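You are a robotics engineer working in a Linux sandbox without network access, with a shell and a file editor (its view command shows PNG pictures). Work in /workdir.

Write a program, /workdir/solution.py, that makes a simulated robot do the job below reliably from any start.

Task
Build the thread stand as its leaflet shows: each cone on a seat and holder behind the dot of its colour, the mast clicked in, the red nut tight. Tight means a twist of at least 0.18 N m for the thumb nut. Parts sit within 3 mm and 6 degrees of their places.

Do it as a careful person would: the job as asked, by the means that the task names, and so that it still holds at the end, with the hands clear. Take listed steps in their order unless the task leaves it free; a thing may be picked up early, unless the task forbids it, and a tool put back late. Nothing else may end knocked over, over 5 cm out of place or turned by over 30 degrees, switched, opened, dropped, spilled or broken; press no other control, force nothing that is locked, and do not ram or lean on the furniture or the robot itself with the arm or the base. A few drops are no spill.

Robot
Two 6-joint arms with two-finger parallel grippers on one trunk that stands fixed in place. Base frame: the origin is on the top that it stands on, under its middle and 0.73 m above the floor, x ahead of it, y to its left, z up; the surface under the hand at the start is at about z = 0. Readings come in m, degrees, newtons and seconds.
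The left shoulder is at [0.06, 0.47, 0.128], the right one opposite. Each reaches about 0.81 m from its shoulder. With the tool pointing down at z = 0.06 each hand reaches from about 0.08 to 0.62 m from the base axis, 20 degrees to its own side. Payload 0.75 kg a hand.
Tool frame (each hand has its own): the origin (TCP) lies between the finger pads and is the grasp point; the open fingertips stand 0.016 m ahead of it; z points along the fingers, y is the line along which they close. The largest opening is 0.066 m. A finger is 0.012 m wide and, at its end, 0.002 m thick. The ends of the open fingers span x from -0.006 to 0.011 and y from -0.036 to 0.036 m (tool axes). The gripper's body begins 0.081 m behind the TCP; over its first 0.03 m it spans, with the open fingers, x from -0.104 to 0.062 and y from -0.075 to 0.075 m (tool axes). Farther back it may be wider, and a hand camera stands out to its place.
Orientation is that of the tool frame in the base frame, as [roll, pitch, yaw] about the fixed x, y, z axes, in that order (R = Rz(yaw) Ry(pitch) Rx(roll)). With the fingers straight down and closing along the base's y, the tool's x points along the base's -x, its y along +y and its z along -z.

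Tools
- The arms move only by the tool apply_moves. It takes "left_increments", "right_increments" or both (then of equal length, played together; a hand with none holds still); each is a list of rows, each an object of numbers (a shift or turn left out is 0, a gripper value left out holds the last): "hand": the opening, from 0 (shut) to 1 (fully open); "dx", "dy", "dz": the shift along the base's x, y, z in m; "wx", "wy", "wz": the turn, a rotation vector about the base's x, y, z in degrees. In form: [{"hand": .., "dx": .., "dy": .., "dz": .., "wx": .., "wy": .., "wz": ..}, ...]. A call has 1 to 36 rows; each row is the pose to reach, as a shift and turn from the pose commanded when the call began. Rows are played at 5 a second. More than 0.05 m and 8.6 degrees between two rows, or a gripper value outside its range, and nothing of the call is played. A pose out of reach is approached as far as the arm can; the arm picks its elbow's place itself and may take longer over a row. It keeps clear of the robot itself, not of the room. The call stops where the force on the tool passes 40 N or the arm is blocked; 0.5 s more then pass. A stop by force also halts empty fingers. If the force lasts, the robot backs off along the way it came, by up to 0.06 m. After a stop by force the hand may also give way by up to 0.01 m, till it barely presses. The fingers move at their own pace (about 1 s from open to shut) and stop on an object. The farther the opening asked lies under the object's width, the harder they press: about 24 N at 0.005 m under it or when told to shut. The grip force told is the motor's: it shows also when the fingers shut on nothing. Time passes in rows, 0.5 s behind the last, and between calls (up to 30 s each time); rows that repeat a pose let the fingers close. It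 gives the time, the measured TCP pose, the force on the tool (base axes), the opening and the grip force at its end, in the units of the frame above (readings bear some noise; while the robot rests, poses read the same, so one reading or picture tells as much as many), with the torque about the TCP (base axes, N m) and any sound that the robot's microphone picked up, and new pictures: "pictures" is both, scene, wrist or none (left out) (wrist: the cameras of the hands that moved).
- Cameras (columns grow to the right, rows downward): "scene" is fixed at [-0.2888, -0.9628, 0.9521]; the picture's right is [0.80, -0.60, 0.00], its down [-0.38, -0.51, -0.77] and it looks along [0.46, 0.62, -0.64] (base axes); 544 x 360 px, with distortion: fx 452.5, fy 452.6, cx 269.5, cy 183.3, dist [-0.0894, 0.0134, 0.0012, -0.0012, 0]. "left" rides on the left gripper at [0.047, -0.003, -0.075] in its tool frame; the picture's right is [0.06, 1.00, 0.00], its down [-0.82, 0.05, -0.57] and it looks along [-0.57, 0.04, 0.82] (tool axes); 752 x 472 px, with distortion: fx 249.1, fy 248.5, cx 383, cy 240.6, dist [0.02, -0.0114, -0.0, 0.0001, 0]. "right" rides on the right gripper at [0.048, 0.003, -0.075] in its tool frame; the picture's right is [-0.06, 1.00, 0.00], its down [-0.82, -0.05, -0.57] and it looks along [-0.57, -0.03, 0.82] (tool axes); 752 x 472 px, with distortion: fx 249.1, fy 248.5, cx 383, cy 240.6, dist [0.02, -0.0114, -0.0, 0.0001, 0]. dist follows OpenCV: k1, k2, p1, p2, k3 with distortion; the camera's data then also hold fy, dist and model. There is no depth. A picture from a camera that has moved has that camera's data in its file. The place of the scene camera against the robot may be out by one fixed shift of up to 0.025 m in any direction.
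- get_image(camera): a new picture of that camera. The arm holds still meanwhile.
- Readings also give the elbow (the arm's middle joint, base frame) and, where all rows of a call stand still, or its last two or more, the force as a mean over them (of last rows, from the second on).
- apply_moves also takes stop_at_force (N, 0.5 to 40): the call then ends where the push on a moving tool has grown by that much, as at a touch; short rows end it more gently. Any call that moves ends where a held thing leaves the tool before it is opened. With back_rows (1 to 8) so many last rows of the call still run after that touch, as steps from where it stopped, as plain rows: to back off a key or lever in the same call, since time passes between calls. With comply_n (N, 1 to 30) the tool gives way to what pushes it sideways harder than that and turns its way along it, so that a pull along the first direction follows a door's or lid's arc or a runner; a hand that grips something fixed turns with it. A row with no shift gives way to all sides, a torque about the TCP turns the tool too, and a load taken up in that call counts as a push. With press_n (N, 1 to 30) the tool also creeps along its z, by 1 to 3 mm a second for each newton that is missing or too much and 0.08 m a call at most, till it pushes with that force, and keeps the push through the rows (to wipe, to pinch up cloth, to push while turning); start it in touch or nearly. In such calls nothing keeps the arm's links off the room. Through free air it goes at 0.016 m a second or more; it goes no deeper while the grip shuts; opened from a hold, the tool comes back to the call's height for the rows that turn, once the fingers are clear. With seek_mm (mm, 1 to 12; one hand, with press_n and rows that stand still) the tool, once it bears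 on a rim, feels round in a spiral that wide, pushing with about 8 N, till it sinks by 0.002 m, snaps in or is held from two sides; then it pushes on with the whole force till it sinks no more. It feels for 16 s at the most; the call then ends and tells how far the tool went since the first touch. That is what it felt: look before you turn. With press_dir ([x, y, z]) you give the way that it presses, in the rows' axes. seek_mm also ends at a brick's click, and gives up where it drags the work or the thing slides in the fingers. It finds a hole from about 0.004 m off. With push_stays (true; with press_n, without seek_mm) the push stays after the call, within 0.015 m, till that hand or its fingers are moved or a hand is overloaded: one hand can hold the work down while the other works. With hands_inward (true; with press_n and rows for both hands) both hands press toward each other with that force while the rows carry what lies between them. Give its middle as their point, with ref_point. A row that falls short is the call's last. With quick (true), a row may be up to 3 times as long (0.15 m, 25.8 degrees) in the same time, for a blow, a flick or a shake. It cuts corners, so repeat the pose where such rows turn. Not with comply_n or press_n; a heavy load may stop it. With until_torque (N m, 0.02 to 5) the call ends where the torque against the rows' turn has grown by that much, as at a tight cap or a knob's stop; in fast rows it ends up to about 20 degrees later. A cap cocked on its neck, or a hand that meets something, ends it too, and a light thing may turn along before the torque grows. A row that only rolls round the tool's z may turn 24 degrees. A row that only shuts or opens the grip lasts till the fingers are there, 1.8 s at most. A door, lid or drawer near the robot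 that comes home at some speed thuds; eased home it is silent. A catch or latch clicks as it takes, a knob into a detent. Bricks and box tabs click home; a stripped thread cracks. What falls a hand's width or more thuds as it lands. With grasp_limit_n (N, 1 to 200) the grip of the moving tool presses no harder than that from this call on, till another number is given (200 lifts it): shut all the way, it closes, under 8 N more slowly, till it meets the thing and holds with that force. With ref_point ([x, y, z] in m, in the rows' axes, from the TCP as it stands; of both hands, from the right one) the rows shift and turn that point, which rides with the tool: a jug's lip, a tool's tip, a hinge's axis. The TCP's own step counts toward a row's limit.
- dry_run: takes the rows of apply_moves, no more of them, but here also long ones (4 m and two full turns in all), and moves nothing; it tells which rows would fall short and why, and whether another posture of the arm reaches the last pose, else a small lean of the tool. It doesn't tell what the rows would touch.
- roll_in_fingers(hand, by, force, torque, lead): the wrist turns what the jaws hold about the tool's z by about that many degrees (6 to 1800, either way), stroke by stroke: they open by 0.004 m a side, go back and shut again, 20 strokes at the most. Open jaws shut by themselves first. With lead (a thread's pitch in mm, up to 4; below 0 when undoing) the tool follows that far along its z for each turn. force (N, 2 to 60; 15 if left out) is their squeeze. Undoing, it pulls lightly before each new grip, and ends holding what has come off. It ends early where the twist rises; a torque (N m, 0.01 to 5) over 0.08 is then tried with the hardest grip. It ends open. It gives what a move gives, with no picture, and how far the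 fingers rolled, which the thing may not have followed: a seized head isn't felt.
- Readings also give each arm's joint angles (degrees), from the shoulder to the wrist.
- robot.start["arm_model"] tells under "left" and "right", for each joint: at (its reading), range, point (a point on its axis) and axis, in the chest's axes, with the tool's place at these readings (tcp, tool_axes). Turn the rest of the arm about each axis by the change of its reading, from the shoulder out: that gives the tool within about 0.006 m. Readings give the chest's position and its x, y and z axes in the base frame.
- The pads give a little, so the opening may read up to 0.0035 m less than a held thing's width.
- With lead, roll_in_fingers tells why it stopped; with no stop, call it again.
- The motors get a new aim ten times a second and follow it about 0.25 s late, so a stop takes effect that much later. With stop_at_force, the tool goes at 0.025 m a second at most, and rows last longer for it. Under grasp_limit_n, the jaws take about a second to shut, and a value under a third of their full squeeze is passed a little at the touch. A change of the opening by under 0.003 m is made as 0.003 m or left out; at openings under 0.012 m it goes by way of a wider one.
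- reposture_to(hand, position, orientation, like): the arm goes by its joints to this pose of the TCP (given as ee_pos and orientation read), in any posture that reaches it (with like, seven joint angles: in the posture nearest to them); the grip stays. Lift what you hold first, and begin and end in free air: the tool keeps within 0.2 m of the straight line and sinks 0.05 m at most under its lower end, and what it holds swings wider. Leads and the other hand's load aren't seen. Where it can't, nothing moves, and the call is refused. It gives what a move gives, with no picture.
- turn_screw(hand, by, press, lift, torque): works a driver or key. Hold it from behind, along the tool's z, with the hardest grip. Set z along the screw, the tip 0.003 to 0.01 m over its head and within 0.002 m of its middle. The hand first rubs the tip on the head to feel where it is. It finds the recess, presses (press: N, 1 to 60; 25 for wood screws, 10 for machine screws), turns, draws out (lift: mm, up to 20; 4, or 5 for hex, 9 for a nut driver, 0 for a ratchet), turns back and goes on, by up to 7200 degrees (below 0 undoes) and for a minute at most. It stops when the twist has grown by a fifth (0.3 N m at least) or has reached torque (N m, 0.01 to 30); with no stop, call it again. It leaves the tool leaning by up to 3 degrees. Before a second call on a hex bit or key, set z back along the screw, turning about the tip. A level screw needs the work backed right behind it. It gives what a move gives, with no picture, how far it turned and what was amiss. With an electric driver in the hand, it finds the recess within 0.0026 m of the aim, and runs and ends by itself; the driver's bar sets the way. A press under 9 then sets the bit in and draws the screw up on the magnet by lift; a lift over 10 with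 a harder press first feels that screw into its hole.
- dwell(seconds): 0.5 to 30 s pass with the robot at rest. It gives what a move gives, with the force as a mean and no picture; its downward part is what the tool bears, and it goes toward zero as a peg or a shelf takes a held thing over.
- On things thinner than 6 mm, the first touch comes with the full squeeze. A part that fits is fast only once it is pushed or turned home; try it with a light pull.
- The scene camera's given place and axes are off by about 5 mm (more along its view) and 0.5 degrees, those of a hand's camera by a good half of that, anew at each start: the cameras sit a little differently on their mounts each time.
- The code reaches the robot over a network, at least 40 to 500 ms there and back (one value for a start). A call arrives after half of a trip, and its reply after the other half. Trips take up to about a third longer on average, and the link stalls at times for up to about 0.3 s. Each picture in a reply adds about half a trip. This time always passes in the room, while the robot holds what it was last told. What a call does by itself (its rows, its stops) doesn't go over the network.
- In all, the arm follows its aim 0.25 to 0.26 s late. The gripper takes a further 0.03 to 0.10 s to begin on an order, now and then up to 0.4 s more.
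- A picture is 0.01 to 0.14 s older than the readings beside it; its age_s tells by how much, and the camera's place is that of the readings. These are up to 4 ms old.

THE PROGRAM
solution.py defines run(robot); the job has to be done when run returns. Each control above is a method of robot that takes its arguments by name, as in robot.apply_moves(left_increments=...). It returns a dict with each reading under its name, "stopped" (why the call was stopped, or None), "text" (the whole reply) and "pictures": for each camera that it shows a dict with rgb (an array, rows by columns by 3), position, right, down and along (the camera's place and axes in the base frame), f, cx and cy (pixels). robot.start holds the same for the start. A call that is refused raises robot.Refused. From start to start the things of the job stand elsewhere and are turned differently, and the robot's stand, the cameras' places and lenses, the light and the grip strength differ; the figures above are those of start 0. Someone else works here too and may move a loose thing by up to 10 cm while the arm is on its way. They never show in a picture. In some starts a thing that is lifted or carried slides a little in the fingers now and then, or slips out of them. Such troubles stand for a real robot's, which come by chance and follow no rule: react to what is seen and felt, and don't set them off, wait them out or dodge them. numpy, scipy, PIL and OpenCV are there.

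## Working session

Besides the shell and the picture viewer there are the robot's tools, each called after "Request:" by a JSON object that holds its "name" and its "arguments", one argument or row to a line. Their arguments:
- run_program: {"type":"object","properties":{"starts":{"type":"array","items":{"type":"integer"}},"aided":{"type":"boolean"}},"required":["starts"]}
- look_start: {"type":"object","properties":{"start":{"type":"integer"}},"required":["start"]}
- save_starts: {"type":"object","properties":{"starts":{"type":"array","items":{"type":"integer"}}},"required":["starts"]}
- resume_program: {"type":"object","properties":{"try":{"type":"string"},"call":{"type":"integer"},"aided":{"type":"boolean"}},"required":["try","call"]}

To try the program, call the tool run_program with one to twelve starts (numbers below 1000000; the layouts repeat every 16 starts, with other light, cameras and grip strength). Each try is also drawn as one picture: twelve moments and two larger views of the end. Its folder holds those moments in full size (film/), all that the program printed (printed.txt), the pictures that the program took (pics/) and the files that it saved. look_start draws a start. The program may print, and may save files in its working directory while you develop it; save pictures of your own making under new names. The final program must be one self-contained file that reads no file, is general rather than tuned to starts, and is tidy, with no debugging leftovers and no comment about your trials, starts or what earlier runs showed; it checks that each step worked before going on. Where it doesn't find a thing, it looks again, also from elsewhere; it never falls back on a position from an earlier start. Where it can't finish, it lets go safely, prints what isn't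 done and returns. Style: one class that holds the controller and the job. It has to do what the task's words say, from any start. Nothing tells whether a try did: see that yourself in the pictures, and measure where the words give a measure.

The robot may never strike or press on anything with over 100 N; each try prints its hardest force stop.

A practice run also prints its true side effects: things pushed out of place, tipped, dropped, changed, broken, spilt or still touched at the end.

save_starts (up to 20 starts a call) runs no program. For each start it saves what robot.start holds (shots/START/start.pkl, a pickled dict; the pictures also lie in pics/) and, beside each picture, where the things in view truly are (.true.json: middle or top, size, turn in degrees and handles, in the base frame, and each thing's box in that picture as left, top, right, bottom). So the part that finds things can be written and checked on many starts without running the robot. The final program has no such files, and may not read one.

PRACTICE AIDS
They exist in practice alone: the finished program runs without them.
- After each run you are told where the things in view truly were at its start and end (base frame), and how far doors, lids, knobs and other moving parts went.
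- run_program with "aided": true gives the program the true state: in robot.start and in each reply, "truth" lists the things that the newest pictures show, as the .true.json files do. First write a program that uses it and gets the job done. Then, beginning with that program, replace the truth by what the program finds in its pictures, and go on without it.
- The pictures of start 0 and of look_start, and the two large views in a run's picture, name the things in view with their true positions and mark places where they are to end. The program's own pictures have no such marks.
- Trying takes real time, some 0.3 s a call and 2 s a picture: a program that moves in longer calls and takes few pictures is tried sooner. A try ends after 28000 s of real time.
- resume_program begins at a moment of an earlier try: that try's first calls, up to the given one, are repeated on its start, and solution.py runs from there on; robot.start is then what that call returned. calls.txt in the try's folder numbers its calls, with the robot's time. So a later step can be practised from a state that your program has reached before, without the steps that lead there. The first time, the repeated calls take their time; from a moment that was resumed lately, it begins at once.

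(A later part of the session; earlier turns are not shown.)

```bash
cd /workdir && cat src/50_see.py src/55_find.py
```

```text
    # ------------------------------------------------------------ seeing

    def look(self, arm):
        """A new picture of the arm's camera, straightened, with the fingers masked out."""
        reply = self.robot.apply_moves(**{arm.side + "_increments": [{"dz": 0.0}]}, pictures="wrist")
        self.take_readings(arm, reply)
        self.feel_grip(arm)
        rgb = reply["pictures"][arm.side]["rgb"].astype(np.float32)
        image = cv2.GaussianBlur(cv2.remap(rgb, arm.straighten, None, cv2.INTER_CUBIC,
                                           borderMode=cv2.BORDER_REPLICATE), (0, 0), 0.6).clip(0)
        view = Record(arm=arm, q=arm.q, opening=arm.opening, image=image, focal=arm.focal, centre=arm.centre, cache={},
                      gradients=[cv2.Sobel(image, -1, *order, ksize=1, scale=0.5) for order in ((1, 0), (0, 1))])
        if len(arm.finger_views) < 5 and not arm.held:
            self.measure_mount(view)
        view.clear = self.clear_pixels(arm, arm.opening)
        return self.place_view(view)

    def place_view(self, view):
        view.tool = self.tool(view.arm, view.q)
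        view.camera = view.tool @ view.arm.mount
        view.from_base = inverse(view.camera)
        return view

    @staticmethod
    def clear_pixels(arm, opening, fingers=True):
        rows, columns = arm.straighten.shape[:2]
        covered = ((arm.straighten < 1) | (arm.straighten > (columns - 2, rows - 2))).any(2).astype(np.uint8)
        covered[[0, -1]] = covered[:, [0, -1]] = 1
        lens = Record(from_base=inverse(arm.mount), focal=arm.focal, centre=arm.centre)
        for hull in FINGER_HULLS if fingers else ():
            for corners in np.split(both_fingers(np.array(hull) * MM, opening), 2):
                cv2.fillConvexPoly(covered, cv2.convexHull(project(lens, corners)[0].clip(-9e3, 9e3).astype(np.int32)), 1)
        return cv2.dilate(covered, np.ones((7, 7), np.uint8)) == 0

    def measure_mount(self, view):
        """Finds how the camera truly sits on the hand from the fingers' edges in its picture."""
        arm = view.arm
        dusk = view.image.max(2).clip(55, 110)
        dusk = np.dstack([dusk] * 3)
        lens = Record(camera=arm.told_mount, from_base=inverse(arm.told_mount), focal=arm.focal, centre=arm.centre,
                      clear=self.clear_pixels(arm, 0, fingers=False),
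                      gradients=[cv2.Sobel(dusk, -1, *order, ksize=1, scale=0.5) for order in ((1, 0), (0, 1))])
        fingers = Record(shape=finger_outline(view.opening), pose=shift())
        fit = fit_outline([lens], [fingers], spread_of(3, 3, 3, 0.15, 0.15, 0.15), arm.told_mount, (), (26, 14, 8, 4, 3, 2))
        if fit.support > 0.5:
            arm.finger_views.append(to_twist(inverse(fit.pose)))
            arm.mount = from_twist(np.median(arm.finger_views, 0)) @ arm.told_mount

    def stand(self):
        """The plate and what sits on it."""
        return [self.plate] + [part for part in self.parts if part.placed]

    def sight_plate(self, view, guess=None):
        """The plate's pose as this view shows it; good sightings are kept for the calibration."""
        stand = [t for t in self.stand() if t.kind in ("plate", "seat", "holder")]
        others = self.obstacles(*stand) + self.in_hand(view)
        if guess is not None:
            fit = fit_outline([view], [thing("plate", guess)], spread_of(15, 15, 15, 3, 3, 3), None, others,
                              (12, 9, 7, 5, 4, 3, 2, 2))
        else:
            fit = fit_outline([view], stand, spread_of(2, 2, 2, 0.4, 0.4, 0.4), view.tool, others, (5, 3, 2))
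        if fit.support < 0.45 or fit.count < 60:
            return None
        exact = fit_outline([view], [Record(shape=t.shape, pose=fit.pose @ inverse(self.plate.pose) @ t.pose) for t in stand],
                            spread_of(3, 3, 3, 0.6, 0.6, 0.6), view.camera, others, (2,))
        doubt = (2 * inverse(exact.information + np.diag(spread_of(20, 20, 20, 4, 4, 4) ** -2))
                 + np.diag(spread_of(0.3, 0.3, 0.3, 0.07, 0.07, 0.07) ** 2))
        self.sightings.append(Record(arm=view.arm, q=view.q, plate=view.from_base @ exact.pose,
                                     weights=np.linalg.cholesky(inverse(doubt)).T))
        return fit.pose

    def calibrate(self):
        """Solves for the plate's place and each arm's errors, so that all sightings agree."""
        arms = list(self.arms.values())
        usual = np.r_[np.array([1, 1, 1, 2, 2, 3, 0.1, 0.1, 1]) * DEG, spread_of(0.5, 0.5, 0.5, 0.2, 0.2, 0.2)]
        groups = [(k, arm, [s for s in self.sightings if s.arm is arm]) for k, arm in enumerate(arms)]
        groups = [(k, arm, *(np.array([getattr(s, name) for s in seen]) for name in ("q", "plate", "weights")))
                  for k, arm, seen in groups if seen]

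        def misfit(x):
            plate, errors = shift(x[0], x[1]) @ turn(2, x[2]), x[3:].reshape(2, -1)
            terms = [(errors / usual).ravel()]
            for k, arm, q, seen, weights in groups:
                off = inverse(self.tool(arm, q, errors[k]) @ arm.mount) @ plate @ inverse(seen)
                twists = np.c_[off[:, :3, 3], Rotation.from_matrix(off[:, :3, :3]).as_rotvec()]
                terms.append((weights @ twists[..., None]).ravel())
            return np.concatenate(terms)

        old = self.plate.pose
        start = np.r_[old[:2, 3], np.arctan2(old[1, 0], old[0, 0]), arms[0].errors, arms[1].errors]
        x = least_squares(misfit, start, loss="soft_l1", f_scale=2, x_scale=0.01, max_nfev=12, ftol=1e-3).x
        arms[0].errors, arms[1].errors = x[3:].reshape(2, -1)
        change = shift(x[0], x[1]) @ turn(2, x[2]) @ inverse(old)
        for t in filter(None, [self.plate, self.block, self.leaflet, *self.parts]):
            t.pose = change @ t.pose

    @staticmethod
    def in_hand(view):
        held = view.arm.held
        return [Record(shape=held.part.shape, pose=view.tool @ held.pose)] if held else []

    def next_view(self, arm, points, worth, lowest=0.27):
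        """Goes to a pose, unlike the arm's earlier ones, that shows the most of the points; and looks."""
        x, y, z, swing, lean = self.random.uniform((0.08, -0.6, lowest, -110 * DEG, -15 * DEG),
                                                   (0.5, 0.6, 0.31, 110 * DEG, 35 * DEG), (1500, 5)).T
        shoulder = SHOULDER[arm.side]
        tools = shift(x, shoulder[1] + y, z) @ pointing(np.arctan2(y, x - shoulder[0]) + swing, lean)
        q = self.solve(arm, tools)
        usable = np.isfinite(q[:, 0]) & (np.abs(tools[:, 1, 3]) < 0.62) & ((tools[:, 1, 3] < 0.3) | (tools[:, 0, 3] < 0.3))
        q, cameras = q[usable], tools[usable] @ arm.mount
        lens = Record(from_base=inverse(cameras), focal=arm.focal, centre=arm.centre)
        roomy = cv2.erode(self.clear_pixels(arm, FULL_OPENING).astype(np.uint8), np.ones((31, 31), np.uint8))
        rays = points - cameras[:, None, :3, 3]
        distance = np.linalg.norm(rays, axis=2)
        shown = lookup(roomy, project(lens, points)[0]) * (-rays[..., 2] / distance > 0.6)
        gains = (shown * worth * np.minimum(0.4 / distance, 1.4)).sum(1) / worth.sum()
        for earlier in arm.cameras:
            apart = np.linalg.norm((cameras - earlier)[:, :3] * [0.2, 0.2, 0.2, 1], axis=(1, 2))
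            gains *= 1 - 0.7 * np.exp(-(apart / 0.14) ** 2)
        for k in np.argsort(-gains * (1 - 0.08 * np.abs(q - arm.q).max(1)))[:40]:
            if (self.gaps(arm, q[k:k + 1], FULL_OPENING, self.obstacles()).min() > 0.012
                    and self.travel(arm, q[k], None if arm.held else FULL_OPENING, 0 if self.floor else 0.13)):
                arm.cameras = arm.cameras[-5:] + [cameras[k]]
                worth[shown[k] > 0] *= 0.15
                break
        return self.look(arm)

    def plate_points(self):
        return apply(self.plate.pose, np.array([(x, y, PLATE_TOP) for y in PIN_Y for x in (DOT_X, 0.02)]))

    def gauge_arm(self, arm, views):
        """Calibrates the arm from several views of the plate."""
        self.engage(arm)
        for _ in range(10):
            if sum(s.arm is arm for s in self.sightings) >= 5:
                return True
            views.append(self.next_view(arm, self.plate_points(), np.ones(8)))
            dots = find_dots(views[-1])
            if dots or sum(s.arm is arm for s in self.sightings) >= 2:
                if self.sight_plate(views[-1], dots[0] if dots else None) is not None:
                    self.calibrate()
        return self.gauged(arm)

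    def gauged(self, arm):
        return sum(s.arm is arm for s in self.sightings) >= 3

    # ------------------------------------------------------------ finding the parts

    def match(self, views, part, spread=spread_of(9, 9, 1.2, 0.4, 0.4, 9), reaches=(4, 3, 2), but=()):
        """Fits the part near its pose, and rates the fit by edges and colour."""
        others = self.obstacles(part, *but) + [t for t in self.in_hand(views[0]) if t.shape is not part.shape]
        fit = fit_outline(views, [part], spread, shift(*middle_of(part)), others, reaches)
        share = colour_share(views[0], part.colour, apply(fit.pose, part.shape.probes))[0] if part.colour else 1
        fit.quality = fit.support * min(1, fit.shown / 0.7) * min(1, 0.3 + share) * min(1, fit.count / 25)
        return fit

    def confirmation(self, views, part, but=()):
        """How well each of the views shows the part just where it is thought to be."""
        return [self.match([view], part, spread_of(2, 2, 1, 0.3, 0.3, 1.5), (3, 2), but).quality for view in views]

    def vacant(self, points, *but):
        """Which of the points lie over the work area, and not over a known thing."""
        x, y = apply(inverse(self.plate.pose), points)[:, :2].T
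        free = (-0.42 < x) & (x < 0.36) & (np.abs(y) < 0.52)
        for t in self.obstacles(*but):
            near = free & (np.abs(points - middle_of(t))[:, :2] < t.shape.reach).all(1)
            free[near] = distance_to(t.shape, apply(inverse(t.pose), points[near] * [1, 1, 0] + [0, 0, 0.008])) > 0.006
        return free

    def detect(self, view, kind, colour, within, most, but=()):
        """Things of the kind that the view shows standing where within() allows, the best fitting first."""
        shape = SHAPES[kind]
        found = [thing(kind, pose, colour) for pose in likely_poses(view, shape, colour, resting(shape, 0), within, most)]
        for part in found:
            fit = self.match([view], part, but=but)
            part.pose, part.quality = fit.pose, fit.quality
        return sorted(found, key=lambda part: -part.quality)

    def missing(self):
        counts = [(kind, colour, count - sum((p.kind, p.colour) == (kind, colour) for p in self.parts))
                  for kind, colour, count in KIT]
        return [entry for entry in counts if entry[2]]

    def find_parts(self, views, fresh, need):
        """Adds the missing parts that one of the fresh views shows and another view confirms."""
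        for kind, colour, count in self.missing():
            for view in fresh:
                for part in self.detect(view, kind, colour, self.vacant, 2 * count + 2) if count else ():
                    if (count and part.quality > need and self.vacant(middle_of(part)[None])[0]
                            and max(self.confirmation([v for v in views if v is not view], part)) > need - 0.1):
                        self.parts.append(part)
                        count -= 1

    def find_moved(self, view, part, radius, need):
        """Looks for the part standing on the table round its last place; tells whether the view shows it."""
        kind, colour, but = ("mast in block", "wood", (part, self.block)) if part.kind == "mast" else (part.kind, part.colour, (part,))

        def within(points):
            return self.vacant(points, *but) & (np.linalg.norm((points - part.pose[:3, 3])[:, :2], axis=1) < radius)

        for best in self.detect(view, kind, colour, within, 4, but)[:1]:
            dbg('again', round(best.quality, 2), difference(best.pose, part.pose)[:3] * 1000)
            if best.quality > need:
                part.pose = best.pose
                if part.kind == "mast":
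                    self.block.pose, part.pose = best.pose, best.pose @ shift(z=MAST_FOOT)
                return True
        return False

    def plausible(self, guess):
        """Whether a fallen part could lie so: borne from below, and not where another of its kind is."""
        skin, middle = apply(guess.pose, guess.shape.skin), middle_of(guess)
        gaps = np.minimum(skin[:, 2], self.room(skin))
        feet = (skin - middle)[gaps < 6 * MM] @ turn(2, np.arange(8) * np.pi / 4)[:, :3, 0].T
        apart = [np.linalg.norm(middle_of(t) - middle) for t in self.obstacles() if t.kind == guess.kind]
        return (-8 * MM < gaps.min() < 5 * MM and feet.max(0).min() > -15 * MM
                and min(apart, default=1) > 0.75 * min(guess.shape.width, guess.shape.height))

    def find_fallen(self, views, part, radius, need):
        """Looks for the part in any attitude, also on the stand; tells whether two of the views agree on it."""
        def within(points):
            free = np.linalg.norm((points - part.pose[:3, 3])[:, :2], axis=1) < radius
            free[free] = self.room(points[free]) > 2 * MM
            return free

        shape, found = part.shape, []
        rests = [rest for tilt in shape.falls + shape.askew for level in (0, PLATE_TOP)
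                 for rest in resting(shape, tilt * DEG, None, level)]
        guesses = [(pose, spread_of(6, 6, 5, 7, 7, 7))
                   for pose in likely_poses(views[0], shape, part.colour or "steel", rests, within, 20)]
        if part.kind == "mast":  # upright, it mirrors the table
            rests = [rest for level in (0, MAST_FOOT, 0.039) for rest in resting(shape, 0, None, level)]
            guesses += [(pose, spread_of(6, 6, 5, 7, 7, 7)) for pose in likely_poses(views[0], shape, "wood", rests, within, 14)]
        guesses += [(shift(z=up * MM) @ self.site_pose(site), spread_of(0.6, 0.6, 3, 0.5, 0.5, 2))
                    for site in self.sites if site.base is self.plate or site.base.placed for up in (0, 6, 11)]
        for pose, spread in guesses:
            guess = thing(part.kind, pose, part.colour)
            fit = self.match(views[:1], guess, spread)
            if fit.quality > 0.35:
                guess.pose = fit.pose
                guess.pose = self.match(views, guess, spread, (6, 4, 3, 2)).pose
                if self.plausible(guess):
                    found.append((np.sort(self.confirmation(views, guess))[-2:] @ (0.7, 0.3), guess))
        quality, best = max(found, key=lambda f: f[0], default=(0, None))
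        dbg('fallen', round(quality, 2), best is not None and np.r_[middle_of(best) * 1000, np.arccos(best.pose[2, 2].clip(-1, 1)) / DEG])
        if quality > need:
            part.pose = squared(best)
        return quality > need

    def search(self, part):
        """Looks from several sides for a part that is no longer where it was."""
        arms = sorted(filter(self.gauged, self.arms.values()),
                      key=lambda arm: np.linalg.norm(SHOULDER[arm.side] - part.pose[:3, 3]))
        grid = np.array([(x, y, 0) for x in np.linspace(-1, 1, 7) for y in np.linspace(-1, 1, 7)])
        views, lowest = [], 0.27 if part.kind == "mast" else 0.17
        for arm, radius, need in zip(itertools.cycle(arms), (0.13, 0.2, 0.3, 0.5), (0.66, 0.58, 0.5, 0.5)):
            points, worth = part.pose[:3, 3] * [1, 1, 0] + 0.8 * radius * grid, np.exp(-(grid ** 2).sum(1))
            self.engage(arm)
            for _ in range(4):
                views.insert(0, self.next_view(arm, points, worth, lowest))
                if (self.find_moved(views[0], part, radius + 0.1, 0.75)
                        or len(views) > 1 and self.find_fallen(views[:4], part, radius + 0.1, need)):
                    part.lost = False
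                    return
        raise Unfinished(f"the {part.kind} is lost")

    def find_leaflet(self, views):
        """Places the leaflet, which leans behind the plate, by its edges in all views."""
        shape, best = SHAPES["leaflet"], []
        places = np.array([(x, y, 0) for x in np.arange(0.06, 0.17, 0.003) for y in np.arange(-0.08, 0.08, 0.005)])
        places = apply(self.plate.pose, places)
        for rest in turn(2, np.arange(-6, 6.1, 1.5) * DEG):
            samples = np.c_[apply(rest, shape.edges[::2, :3]), shape.edges[::2, 3:] @ rest[:3, :3].T]
            scores = sum(edge_scores(view, places, samples) ** 2 for view in views)
            best.append((scores.max(), shift(*places[scores.argmax()]) @ rest))
        self.leaflet = thing("leaflet", max(best, key=lambda b: b[0])[1])

    def split_mast(self):
        mast, = (part for part in self.parts if part.kind == "mast in block")
        self.block = thing("block", mast.pose)
        vars(mast).update(vars(thing("mast", mast.pose @ shift(z=MAST_FOOT))))

    def survey(self):
        """Finds the plate, calibrates the right arm on it and finds the parts."""
        right, left = self.arms["right"], self.arms["left"]
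        row = np.array([(x, y, 0) for x in (0.3, 0.38) for y in np.arange(-0.5, 0.1, 0.04)])
        worth, views = np.ones(len(row)), []
        self.engage(right)
        while self.plate is None and len(views) < 12:
            views.append(self.next_view(right, row, worth))
            dots = find_dots(views[-1])
            if dots:
                self.plate, self.dot_colours = thing("plate", dots[0]), dots[1]
                self.sight_plate(views[-1], dots[0])
        if self.plate is None or not self.gauge_arm(right, views):
            raise Unfinished("the base plate was not found")
        cells = np.array([(x, y, 0) for x in np.arange(-0.33, 0.21, 0.04) for y in np.arange(-0.38, 0.39, 0.04)
                          if x < 0.1 or abs(y) > 0.2])
        cells = apply(self.plate.pose, cells)
        cells = cells[np.linalg.norm(cells - SHOULDER["right"] * [1, 1, 0], axis=1) > 0.12]
        worth = np.ones(len(cells))
        views += [self.next_view(right, cells, worth) for _ in range(3)]
        if self.plate.pose[1, 3] > -0.3:
            self.gauge_arm(left, views)
        self.find_leaflet([self.place_view(view) for view in views])
        for need in (0.75, 0.55):
            self.find_parts(views, views[::-1], need)
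        for attempt in range(16):
            if not self.missing():
                self.floor = 0.0
                self.split_mast()
                self.fixtures.append(thing("other kits", self.plate.pose))
                return
            arm = left if attempt // 4 % 2 and self.gauged(left) else right
            self.engage(arm)
            views.append(self.next_view(arm, cells, worth))
            self.find_parts(views, views[-1:], 0.55)
        raise Unfinished("not found: " + ", ".join(f"{colour} {kind}" for kind, colour, _ in self.missing()))
```

```bash
cd /workdir && cat src/60_plan.py
```

```text
    # ------------------------------------------------------------ planning a grasp

    def rate(self, arm, tools, rise, opening, part):
        """The cost of coming down by rise to each of the tool poses; infinite where it can't be done."""
        q = self.solve(arm, shift(z=np.linspace(0, rise, 3))[:, None] @ tools)
        able, costs = np.isfinite(q).all((0, 2)), np.full(len(tools), np.inf)
        if able.any():
            q = q[:, able]
            gaps = self.gaps(arm, q.reshape(-1, 6), opening, self.obstacles(part))
            gaps = np.delete(gaps, 1, axis=1).reshape(3, able.sum(), -1).min(0)
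            margins = np.minimum(q - JOINT_LOW, JOINT_HIGH - q).min(0)
            costs[able] = (3 * ((1 - gaps / 0.025).clip(0) ** 4).sum(1) + ((1 - margins / (18 * DEG)).clip(0) ** 2).sum(1)
                           + 0.1 * (q[0, :, [3, 5]] ** 2).sum(0) + np.where(gaps.min(1) > 1.2 * MM, 0, np.inf))
        return costs

    @staticmethod
    def symmetries(shape):
        return turn(2, np.arange(0, 2 * np.pi - 0.01, 2 * np.pi / (shape.turns or 24)))

    def grasps(self, part, lean):
        """Tool poses that take the part at this lean from its axis, with the fingertips clear of the table."""
        shape = part.shape
        turns = self.symmetries(shape)
        if not shape.turns:
            turns = turn(2, np.arctan2(part.pose[2, 1], part.pose[2, 0])) @ turns
        tools = part.pose @ shift(z=shape.grip) @ turns @ pointing(0, lean) @ shift(*-PAD * [part.kind != "nut", 1, 1])
        tools = tools[(np.abs(tools[:, 2, 1]) < 0.1) & (tools[:, 2, 2] < -0.5)]
        lowest = apply(tools, np.array(FINGER_HULLS[0]) * MM)[..., 2].min(1)
        return shift(z=(3.2 * MM - lowest).clip(0)) @ tools

    @staticmethod
    def approach_height(part, tool):
        """How far above its grasp the tool has its fingertips well over the part."""
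        return apply(part.pose, np.vstack(part.shape.corners))[:, 2].max() + 0.045 - tool[2, 3]

    @staticmethod
    def delivering(shape, poses, in_hand):
        """The tool's poses with the shape at these poses, or higher if the fingertips reach below it."""
        tools = poses @ inverse(in_hand)
        tips = apply(tools, np.array(FINGER_HULLS[0]) * MM)[..., 2].min(-1)
        return shift(z=(apply(poses, np.vstack(shape.corners))[..., 2].min(-1) + 1.8 * MM - tips).clip(0)) @ tools

    def best_delivery(self, arm, part, in_hand, site):
        """The cost and the tool pose of the best way to put the part, held so, on the site."""
        tools = self.delivering(part.shape, self.site_pose(site) @ self.symmetries(part.shape), in_hand)
        costs = self.rate(arm, tools, site.depth + HOVER, min(part.shape.width + 0.011, FULL_OPENING), part)
        return costs.min() + 4 * np.isinf(costs).mean() * (site.kind == "nut"), tools[costs.argmin()]

    def best_grasp(self, arm, part, site):
        """The cheapest grasp with which the arm can both take the part and put it on the site; or None."""
        plans = []
        for lean in LEANS if part.pose[2, 2] > 0.99 else LEANS_AFTER_FALL:
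            tools = self.grasps(part, lean)
            if len(tools):
                costs = self.rate(arm, tools, self.approach_height(part, tools[0]), part.shape.width + 0.022, part)
                if np.isfinite(costs.min()):
                    tool = tools[costs.argmin()]
                    in_hand = inverse(tool) @ part.pose
                    cost = costs.min() + self.best_delivery(arm, part, in_hand, site)[0] + 2 * lean ** 2
                    cost += 2 * part.failures.count((arm.side, lean))
                    plans.append(Record(arm=arm, cost=cost, lean=lean, grasp=inverse(part.pose) @ tool, site=site))
        return min((plan for plan in plans if np.isfinite(plan.cost)), key=lambda plan: plan.cost, default=None)

    def table_sites(self, part, near, rest=turn(2, np.pi / 2)):
        """Free places on the table, the nearest first, at which the part can be put down so turned."""
        if part.kind == "mast" and rest[2, 2] == 1:
            return [Record(kind="table", base=self.block, offset=shift(z=MAST_FOOT), depth=0.03, rank=0)]
        places = apply(self.plate.pose, np.array([(x, y, 0) for x in np.arange(-0.26, 0.15, 0.02)
                                                  for y in np.arange(-0.38, 0.39, 0.02)]))
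        spots = places[:, None] + apply(rest, part.shape.probes[::2]) * [1, 1, 0] + [0, 0, 0.008]
        places = places[self.room(spots, part).min(1) > 0.026]
        return [Record(kind="table", base=None, offset=shift(*place) @ rest, depth=0.0, rank=0)
                for place in places[np.argsort(np.linalg.norm(places[:, :2] - near[:2], axis=1))]]

    def lying_sites(self, part, near):
        """Free places on the table at which the part can be laid on its side, in several directions."""
        sides = [rest for tilt in part.shape.falls[1:2] for rest in resting(part.shape, tilt * DEG, np.arange(8) * np.pi / 4)]
        return [site for rest in sides for site in self.table_sites(part, near, rest)[:9:4]]

    def cheapest(self, part, site):
        plans = filter(None, (self.best_grasp(arm, part, site) for arm in self.arms.values() if self.gauged(arm)))
        return min(plans, key=lambda plan: plan.cost, default=None)

    def part_for(self, site):
        loose = [p for p in self.parts if not p.placed and p.kind == site.kind and site.colour in (None, p.colour)]
        return max(loose, key=lambda p: (p.lost, p is self.current, p.pose[1, 3]))

    def foreseen(self, part, pose, site):
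        """The cheapest way to take the part from this pose to the site, once the earlier sites are filled."""
        poses = [p.pose for p in self.parts]
        for earlier in self.sites[:site.rank]:
            if earlier.part is None:
                self.part_for(earlier).pose = self.site_pose(earlier)
        part.pose = pose
        plan = self.cheapest(part, site)
        for p, pose in zip(self.parts, poses):
            p.pose = pose
        return plan

    def relays(self, part, site, stops):
        """Plans for a first step to one of the stops, each after the cost of the whole way to the site."""
        options = []
        for stop in stops:
            onward = self.foreseen(part, self.site_pose(stop), site) if len(options) < 6 else None
            first = onward and self.cheapest(part, stop)
            options += [(first.cost + onward.cost + 2, first)] if first else []
        return options

    def plan(self, part, site):
        """Which arm takes the part, and how: straight to the site, or first to a handier place or attitude."""
        direct = self.foreseen(part, part.pose, site)
        if direct and part.kind == "mast" and part.pose[2, 2] < 0.99:
            direct.cost += 20  # taken up from the table, it hides its foot; its block is the easier aim
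        if direct and direct.cost < 5:
            return direct
        handy = np.array([0.24, 0.7 * self.plate.pose[1, 3]])
        standing = self.table_sites(part, handy)[:120:3]
        options = self.relays(part, site, standing) + ([(direct.cost, direct)] if direct else [])
        if not options and part.pose[2, 2] < 0.7:
            lying = self.lying_sites(part, handy)
            for goal in [site, *standing[:3]]:
                options = options or self.relays(part, goal, lying)
        if options:
            return min(options, key=lambda option: option[0])[1]
        if any(not self.gauged(arm) and self.gauge_arm(arm, []) for arm in self.arms.values()):
            return self.plan(part, site)
        raise Unfinished(f"there is no way to take the {part.kind} to its place")

    @staticmethod
    def site_pose(site):
        return site.base.pose @ site.offset if site.base else site.offset
```

```bash
cd /workdir && cat src/70_handle.py
```

```text
    # ------------------------------------------------------------ taking a part

    def locate(self, view, part):
        """Updates the part's pose from the view, also if it has been moved a little; tells whether it shows."""
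        height, tilt = (4, 4) if part.pose[2, 2] < 0.998 else (0.2, 0.1) if part.kind == "mast" else (3, 0.6)
        fit = self.match([view], part, spread_of(8, 8, height, tilt, tilt, 6), (14, 9, 6, 4, 3, 2))
        dbg('locate', part.kind, round(fit.quality, 2), difference(fit.pose, part.pose) / [MM, MM, MM, DEG, DEG, DEG])
        if fit.quality < 0.65 and self.find_moved(view, part, 0.14, max(fit.quality + 0.05, 0.5)):
            return True
        if fit.quality > 0.45:
            part.pose = fit.pose
        return fit.quality > 0.45

    def grip(self, part, plan):
        """Takes hold of the part, after making sure from close by of where it is."""
        arm, opening = plan.arm, min(part.shape.width + 0.022, FULL_OPENING)
        self.engage(arm)
        tool = part.pose @ plan.grasp
        rise, contact = self.approach_height(part, tool), apply(plan.grasp, PAD)
        hover = shift(z=rise) @ tool
        part.failures.append((arm.side, plan.lean))
        if not self.travel(arm, self.solve(arm, hover), opening, max(0.13, hover[2, 3] - 0.025)):
            raise Setback(f"the way to the {part.kind} is barred")
        for height in (rise - 0.024, 2 * MM):
            before = part.pose
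            part.lost = not self.locate(self.look(arm), part)
            change = difference(part.pose @ shift(*contact), before @ shift(*contact))
            change[3:] *= (0, 0, part.shape.turns > 0 or abs(part.pose[2, 2]) < 0.7)
            if (part.lost or np.linalg.norm(change[:2]) > 0.012 or abs(change[5]) > 10 * DEG
                    or part.pose[:3, 2] @ before[:3, 2] < np.cos(12 * DEG)):
                part.failures.pop()
                raise Setback(f"the {part.kind} is not where it was")
            change[:3] = apply(part.pose, contact) - apply(tool, PAD)
            tool = moved(tool @ shift(*PAD), change) @ shift(*-PAD)
            self.slide(arm, shift(z=height) @ tool, 0.008)
        if not self.settle(arm, tool, 1.6 * MM, 1.8 * MM, 2):
            self.settle(arm, tool, 2.5 * MM, 3 * MM, 3)
        dbg('at grasp', difference(self.tool(arm), tool) / [MM, MM, MM, DEG, DEG, DEG])
        if np.linalg.norm(difference(self.tool(arm), tool)[:3]) < 8 * MM:
            self.set_opening(arm, 0)
        dbg('width', arm.opening * 1000)
        if abs(arm.opening - part.shape.width) > 6 * MM:
            self.set_opening(arm, opening)
            self.slide(arm, shift(z=rise) @ tool)
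            raise Setback(f"the fingers missed the {part.kind}")
        arm.held = Record(part=part, pose=inverse(self.tool(arm)) @ part.pose)

    def lift(self, arm):
        """Raises the held part clear of what it stood in or on, and looks how it is held."""
        part = arm.held.part
        rises = [self.site_pose(site)[2, 3] + site.depth + HOVER - part.pose[2, 3]
                 for site in self.sites if self.is_over(part, site)]
        rise = max([0.04 if part.kind == "mast" else 0.02] + [rise for rise in rises if rise < 0.09])
        self.slide(arm, shift(z=rise) @ self.tool(arm), 0.008)
        self.check_hold(self.look(arm))

    def is_over(self, part, site):
        return np.linalg.norm((part.pose - self.site_pose(site))[:2, 3]) < 0.012

    def check_hold(self, view):
        """Finds how the held part sits between the fingers."""
        arm, held = view.arm, view.arm.held
        held.part.pose = view.tool @ held.pose
        pads = view.tool @ shift(*PAD)
        fit = fit_outline([view], [held.part], spread_of(0.8, 1, 0.8, 0.5, 0.7, 0.7), pads, (), (5, 4, 3, 2))
        if fit.support < 0.6:
            first, most = fit.support, 45 if held.part.kind == "mast" else 18
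            for swing, sunk in itertools.product(np.arange(-most, most + 1, 4.5) * DEG, (0, 0.007, 0.014)):
                slid = Record(shape=held.part.shape, pose=shift(z=-sunk) @ pads @ turn(1, swing) @ inverse(pads) @ held.part.pose)
                wide = fit_outline([view], [slid], spread_of(3, 1.5, 3, 1, 3, 1.5), pads, (), (12, 7, 4, 2))
                wide.support -= 0.1 * abs(swing) + 2 * sunk
                fit = wide if wide.support > max(first + 0.08, fit.support) and wide.count > 20 else fit
            dbg('wide', round(first, 2), round(fit.support, 2))
        dbg('in hand', round(fit.support, 2), fit.count, to_twist(inverse(view.tool) @ fit.pose @ inverse(held.pose)) / [MM, MM, MM, DEG, DEG, DEG])
        if fit.support > 0.4:
            held.pose = inverse(view.tool) @ fit.pose
        if held.part.kind == "mast":
            self.sight_foot(view)

    @staticmethod
    def sight_foot(view):
        """Tilts the held mast about the pads, so that its foot lies at the first edge down its plain face."""
        held = view.arm.held
        eye = apply(inverse(held.pose), view.arm.mount[:3, 3])
        facing = turn(2, np.round(np.arctan2(eye[1], eye[0]) / (np.pi / 2)) * np.pi / 2)
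        edge = apply(held.pose @ facing, np.array([(8, y, 0) for y in range(-4, 5)]) * MM)
        tilts = shift(*PAD) @ turn(1, np.arange(-7, 7, 0.1) * DEG) @ shift(*-PAD)
        pixels = project(view, apply(view.tool @ tilts, edge))[0]
        strength = np.linalg.norm(cv2.remap(view.gradients[1], pixels.astype(np.float32), None, cv2.INTER_CUBIC).mean(1), axis=1)
        peaks = (strength[1:-1] > np.maximum(strength[:-2], strength[2:])) & (strength[1:-1] > 5)
        dbg('foot', (np.flatnonzero(peaks) - 69) / 10, strength[1:-1][peaks], strength[:40].max())
        if peaks.any() and lookup(view.clear, pixels[:peaks.argmax() + 2]).all():
            held.pose = tilts[peaks.argmax() + 1] @ held.pose

    # ------------------------------------------------------------ putting it in place

    def seen_site(self, view, site):
        """The site's pose as this view shows it."""
        seen = self.sight_plate(view) if site.base is self.plate else None
        if site.base is self.plate: dbg('plate', None if seen is None else (seen @ site.offset - self.site_pose(site))[:3, 3] * 1000)
        return self.site_pose(site) if seen is None else seen @ site.offset

    def sight_mast(self, view):
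        """Updates the pose of the standing mast and of what sits on it."""
        top = [site.part for site in self.sites[12:] if site.part]
        others = self.obstacles(*top) + self.in_hand(view)
        fit = fit_outline([view], top, spread_of(3, 3, 1.5, 0.25, 0.25, 1), top[0].pose @ shift(z=0.19), others, (10, 7, 5, 3, 2))
        dbg('mast', round(fit.support, 2), fit.count, difference(fit.pose @ shift(z=0.2), top[0].pose @ shift(z=0.2)) / [MM, MM, MM, DEG, DEG, DEG])
        if fit.support > 0.45:
            change = shift(*difference(fit.pose @ shift(z=0.19), top[0].pose @ shift(z=0.19))[:3])
            for part in top:
                part.pose = change @ part.pose

    def peek(self, arm, hover):
        """Looks at the mast's top from beside the hover pose, where the held part doesn't hide it."""
        across = (0.025, -0.025) if arm.held.part.kind == "bar" else (0, 0.02, -0.02)
        for offset in itertools.product((-0.028, -0.015), across):
            q = self.solve(arm, shift(*hover[:2, :2] @ offset) @ hover)
            if np.isfinite(q[0]) and self.travel(arm, q):
                return self.sight_mast(self.look(arm))

    def align(self, arm, site):
        """Brings the held part just over the site's mouth; gives the pose that it is to have there."""
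        part, above = arm.held.part, shift(z=site.depth + HOVER)
        cost, home = self.best_delivery(arm, part, arm.held.pose, site)
        if np.isfinite(cost) and site.base and site.base.kind == "mast":
            self.peek(arm, above @ home)
            home = shift(*(self.site_pose(site) - home @ arm.held.pose)[:3, 3]) @ home
        if not (np.isfinite(cost) and self.travel(arm, self.solve(arm, above @ home))):
            raise Setback(f"the way to the {part.kind}'s place is barred")
        for _ in range(4):
            view = self.look(arm)
            self.check_hold(view)
            pose, held = self.seen_site(view, site), view.tool @ arm.held.pose
            step = 2 * np.pi / (part.shape.turns or 3600)
            pose = pose @ turn(2, step * np.round(yaw_of(inverse(pose) @ held) / step))
            error = difference(above @ pose, held)
            dbg('align', error / [MM, MM, MM, DEG, DEG, DEG])
            if np.linalg.norm(error[:2]) < 2.5 * MM and abs(error[2]) < 4 * MM and np.linalg.norm(error[3:]) < 2 * DEG:
                break
            self.slide(arm, above @ self.delivering(part.shape, pose, arm.held.pose), 0.008)
        return pose

    def lower(self, arm, home, depth):
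        """Lowers the held part through the site's mouth; tells whether it went all the way.

        The part counts as blocked where the arm trails its aim by more than it gives under a light push.
        """
        self.settle(arm, shift(z=depth + 3 * MM) @ home, 0.6 * MM, 2 * MM, 3)
        dbg('mouth', difference(self.tool(arm), shift(z=depth + 3 * MM) @ home) / [MM, MM, MM, DEG, DEG, DEG])
        give = np.clip(0.05 * ((home[:3, 3] - SHOULDER[arm.side])[:2] ** 2).sum(), 6.5 * MM, 15 * MM)
        aim = max(depth - 0.011, 0)
        while True:
            self.slide(arm, shift(z=aim) @ home, 0.007 if aim == 0 and depth > 0.04 else 0.003, touching=True)
            level = self.tool(arm)[2, 3] - home[2, 3]
            dbg('lowered', difference(self.tool(arm), shift(z=aim) @ home) / [MM, MM, MM, DEG, DEG, DEG], round(aim * 1000))
            if level < 2.5 * MM or level - aim > give:
                if level > np.clip(0.6 * depth, 4.5 * MM, 7.5 * MM): dbg('BLOCKED', round(level * 1000))
                return level < np.clip(0.6 * depth, 4.5 * MM, 7.5 * MM)
            aim = 0 if aim > 0 and level < depth - 0.007 else aim - 0.005

    def click(self, arm):
        """Pushes the mast home; tells whether it was heard to snap in."""
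        for force in (15, 22, 29):
            if not self.clicked:
                self.command(arm, [arm.command] * 8, press_n=force, press_dir=[0, 0, -1])
                dbg('press', force, apply(self.tool(arm), arm.held.pose[:3, 3]) * 1000, self.clicked)
        return self.clicked

    def turning(self, arm, stud, step):
        """The joint path that turns the tool about the stud in such steps, as far as it can go."""
        angles = step * np.arange(46)
        yaw = yaw_of(inverse(stud) @ self.tool(arm) @ arm.held.pose)
        nuts = stud @ shift(z=angles.clip(max=0) * PITCH / (2 * np.pi)) @ turn(2, yaw + angles)
        path = self.solve(arm, nuts @ inverse(arm.held.pose))[1:]
        path = path[:np.argmin(np.r_[np.abs(np.diff(path, axis=0, prepend=[arm.q])).max(1) < 25 * DEG, False])]
        others = [t for t in self.obstacles() if t.kind not in ("mast", "bar", "collar")]
        return path[:np.argmin(np.r_[self.gaps(arm, path, 0.045, others).min(1) > 0.008, False])]

    def twist(self, arm, reply):
        """The torque against clockwise turning, as the wrist's last joint bears it."""
        return -np.dot(reply[arm.side + "_moment"], forward(arm.side, arm.q)[:3, 2])

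    def wring(self, arm, nut, drag):
        """Turns the seated nut on in small steps; gives the greatest twist that it bore beyond the drag."""
        twists = [0, 0]
        for q in self.turning(arm, nut, -3 * DEG)[:8]:
            twists.append(self.twist(arm, self.play(arm, [q, q], touching=True)) - drag)
            dbg('tight', round(twists[-1], 2), round(arm.q[5] / DEG))
            if min(twists[-2:]) > TIGHT:
                break
        return np.minimum(twists[1:], twists[:-1]).max()

    def turn_back(self, arm, nut):
        """Lets go of the nut, turns the hand back as far as it goes and grips anew."""
        self.set_opening(arm, SHAPES["nut"].width + 0.012)
        path = self.turning(arm, nut, 7 * DEG)
        if len(path):
            self.play(arm, path)
            self.settle(arm, self.tool(arm, path[-1]), 0.8 * MM, 2 * MM, 2)
        self.set_opening(arm, 0)
        self.feel_grip(arm)

    def tighten(self, arm, site):
        """Screws the held nut down the stud, stroke by stroke; tells whether it got tight."""
        drag, twists, lead = [], [0], 0.0
        for _ in range(45):
            nut = self.site_pose(site) @ shift(z=max(THREAD_LENGTH - lead, 0) - MM)
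            path = self.turning(arm, nut, -7 * DEG)[:-2]
            if len(path):
                reply = self.play(arm, path, touching=True, until_torque=0.15)
                dbg('turn', len(path), apply(self.tool(arm), arm.held.pose[:3, 3]) * 1000, round(arm.q[5] / DEG), reply[arm.side + '_contact_force'], round(self.twist(arm, reply), 2), reply[arm.side + '_width'])
                if reply["stopped"]:
                    twists.append(self.wring(arm, nut, max(np.median(drag or [0]), 0.06)))
                else:
                    drag.append(self.twist(arm, reply))
                    lead += 7 * DEG * len(path) * PITCH / (2 * np.pi)
            if max(twists) > TIGHT or sum(twist > 0.8 * TIGHT for twist in twists) > 2:
                return True
            if lead > 2.2 * THREAD_LENGTH:
                break
            self.turn_back(arm, nut)
        return False

    def release(self, arm, pose):
        """Lets go of the held part, which now has this pose, and draws the fingers clear of it."""
        part, arm.held = arm.held.part, None
        part.pose = pose
        self.set_opening(arm, min(part.shape.width + 0.011, FULL_OPENING))
        tool = self.tool(arm)
        self.slide(arm, shift(z=self.approach_height(part, tool) - 0.01) @ tool, 0.01)

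    def insert(self, arm, site):
        """Brings the held part onto the site, feeling round if need be."""
        part = arm.held.part
        short = {"nut": THREAD_LENGTH, "mast": 2 * MM}.get(site.kind, 0)
        for ahead, aside in np.array(NUDGES) * MM:
            home = self.delivering(part.shape, shift(z=short) @ self.align(arm, site), arm.held.pose)
            x, y = home[:2, 1]
            home, self.clicked = shift(aside * x + ahead * y, aside * y - ahead * x) @ home, False
            if self.lower(arm, home, site.depth - short) and (site.kind != "mast" or self.click(arm)):
                return
            self.slide(arm, shift(z=site.depth - short + HOVER) @ home, 0.008)
        raise Setback(f"the {part.kind} does not go in")

    def leave(self, arm, site):
        """Fastens the held part on the site if it is the nut, lets go and looks whether it sits there."""
        part = arm.held.part
        fast = site.kind != "nut" or self.tighten(arm, site)
        if site.kind == "nut": dbg('TIGHT', fast)
        self.release(arm, self.site_pose(site))
        part.failures = []
        part.lost = not self.sits(arm, part, site)
        if part.lost or not fast:
            raise Setback(f"the {part.kind} does not sit " + ("in its place" if part.lost else "tight"))
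        if site.kind != "table":
            part.placed, site.part = True, part
            if site.base is self.plate:
                self.calibrate()

    def sits(self, arm, part, site):
        """Looks whether the part sits on the site; in doubt, also from elsewhere."""
        across, heights = 3 if site.kind == "table" else 0.6, []
        for attempt in range(3):
            view = self.next_view(arm, part.pose[None, :3, 3], np.ones(1)) if attempt else self.look(arm)
            part.pose = pose = self.seen_site(view, site)
            fit = self.match([view], part, spread_of(across, across, 4, 0.2, 0.2, 2), (8, 5, 3, 2))
            dbg('placed', round(fit.quality, 2), difference(fit.pose, pose) / [MM, MM, MM, DEG, DEG, DEG])
            part.pose = self.site_pose(site)
            if fit.quality > 0.4:
                heights.append(fit.pose[2, 3] - pose[2, 3])
                if abs(np.median(heights)) < (3 if site.kind == "nut" else 6) * MM:
                    return True
        return False

    def set_aside(self, arm):
        """Puts the held part down on a free place near by; upright, unless the hand can't do that."""
        part, here = arm.held.part, self.tool(arm)[:3, 3]
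        sites = self.table_sites(part, here)[:120:3] + self.lying_sites(part, here)
        costs = np.array([self.best_delivery(arm, part, arm.held.pose, site)[0] for site in sites])
        if not np.isfinite(costs).any():
            raise Unfinished(f"there is no room to put the {part.kind} down")
        site = sites[costs.clip(5).argmin()]
        self.insert(arm, site)
        self.leave(arm, site)

    def let_down(self, arm):
        """Lowers the held part onto whatever is under it, and lets go."""
        path = self.solve(arm, shift(z=-np.arange(0, 0.3, 0.004)) @ self.tool(arm))
        path = path[np.isfinite(path[:, 0])]
        free = self.gaps(arm, path, arm.opening, self.obstacles(), arm.held).min(1) > 0
        self.play(arm, [arm.q, *path[:np.argmin(np.r_[free, False])]], touching=True)
        self.release(arm, self.tool(arm) @ arm.held.pose)

    # ------------------------------------------------------------ the job

    def install(self, site, early):
        """Takes a fitting part to the site or a step nearer to it; tells whether that was the last step.

        Before the site's turn, the part is only brought out of a place where it would get hemmed in.
        """
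        self.current = part = self.part_for(site)
        if part.lost:
            self.search(part)
        there = self.is_over(part, site) and part.pose[2, 2] > 0.99
        height = part.pose[2, 3] - self.site_pose(site)[2, 3]
        if there and abs(height) < 4 * MM and site.kind != "nut" and (site.kind != "mast" or self.clicked):
            part.pose, part.placed, site.part = self.site_pose(site), True, part
            return True
        threaded = there and site.kind == "nut" and abs(height) < THREAD_LENGTH - MM
        plan = threaded and self.cheapest(part, site) or self.plan(part, site)
        if not (early and plan.site is site):
            dbg('PLAN', part.kind, part.pose[:2, 3] * 1000, plan.arm.side, round(plan.lean / DEG), round(plan.cost, 2), plan.site.kind)
            self.grip(part, plan)
            if not threaded:
                self.lift(plan.arm)
                self.insert(plan.arm, plan.site)
            self.leave(plan.arm, plan.site)
        return plan.site is site

    def work_at(self, site, early=False):
        """Fills the site, beginning anew after each setback."""
        for _ in range(12):
            try:
                for arm in self.arms.values():
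                    if arm.held:
                        self.set_aside(arm)
                if site.part or self.install(site, early):
                    return
            except Setback as setback:
                dbg('SETBACK', setback)
                print(f"Starting the step anew: {setback}.")
        raise Unfinished(f"the {site.kind} could not be put in place")

    def lay_out_sites(self):
        """The places of the parts, in the leaflet's order."""
        def site(kind, colour, base, offset, mouth):
            return Record(kind=kind, colour=colour, base=base, offset=offset, depth=mouth - offset[2, 3], part=None)

        for kind, height in (("seat", 0), ("holder", 11 * MM), ("cone", 11 * MM)):
            self.sites += [site(kind, colour if kind == "cone" else None, self.plate, shift(0, y, PLATE_TOP + height), PIN_TOP)
                           for y, colour in zip(PIN_Y, self.dot_colours)]
        mast, = (part for part in self.parts if part.kind == "mast")
        self.sites += [site("mast", None, self.plate, shift(z=PLATE_TOP + 0.4 * MM), SOCKET_TOP),
                       site("bar", None, mast, shift(z=164.5 * MM) @ turn(2, np.pi / 2), 201 * MM),
                       site("collar", None, mast, shift(z=176.5 * MM), 201 * MM),
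                       site("nut", None, mast, shift(z=186.5 * MM), 201 * MM)]
        for rank, place in enumerate(self.sites):
            place.rank = rank

    def withdraw(self):
        """Puts down what is still held, and takes the hands out of the way."""
        for arm, step in itertools.product(self.arms.values(), (self.set_aside, self.let_down, self.park)):
            try:
                if arm.held or step == self.park:
                    step(arm)
            except (Setback, Unfinished, self.robot.Refused) as trouble:
                print(f"While clearing the {arm.side} hand: {trouble}.")

    def build(self):
        try:
            self.survey()
            self.lay_out_sites()
            for site in self.sites[:8]:
                self.work_at(site)
            for site in self.sites[12:]:
                self.work_at(site, early=True)
            for site in self.sites[8:]:
                self.work_at(site)
            print("The thread stand is built.")
        except (Unfinished, self.robot.Refused) as trouble:
            dbg('UNFINISHED', trouble)
            left = [" ".join(filter(None, (site.colour, site.kind))) for site in self.sites if site.part is None]
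            print(f"Not finished: {trouble}. Not in place: {', '.join(left) or 'all parts'}.")
        self.withdraw()


def run(robot):
    ThreadStandBuilder(robot).build()
```

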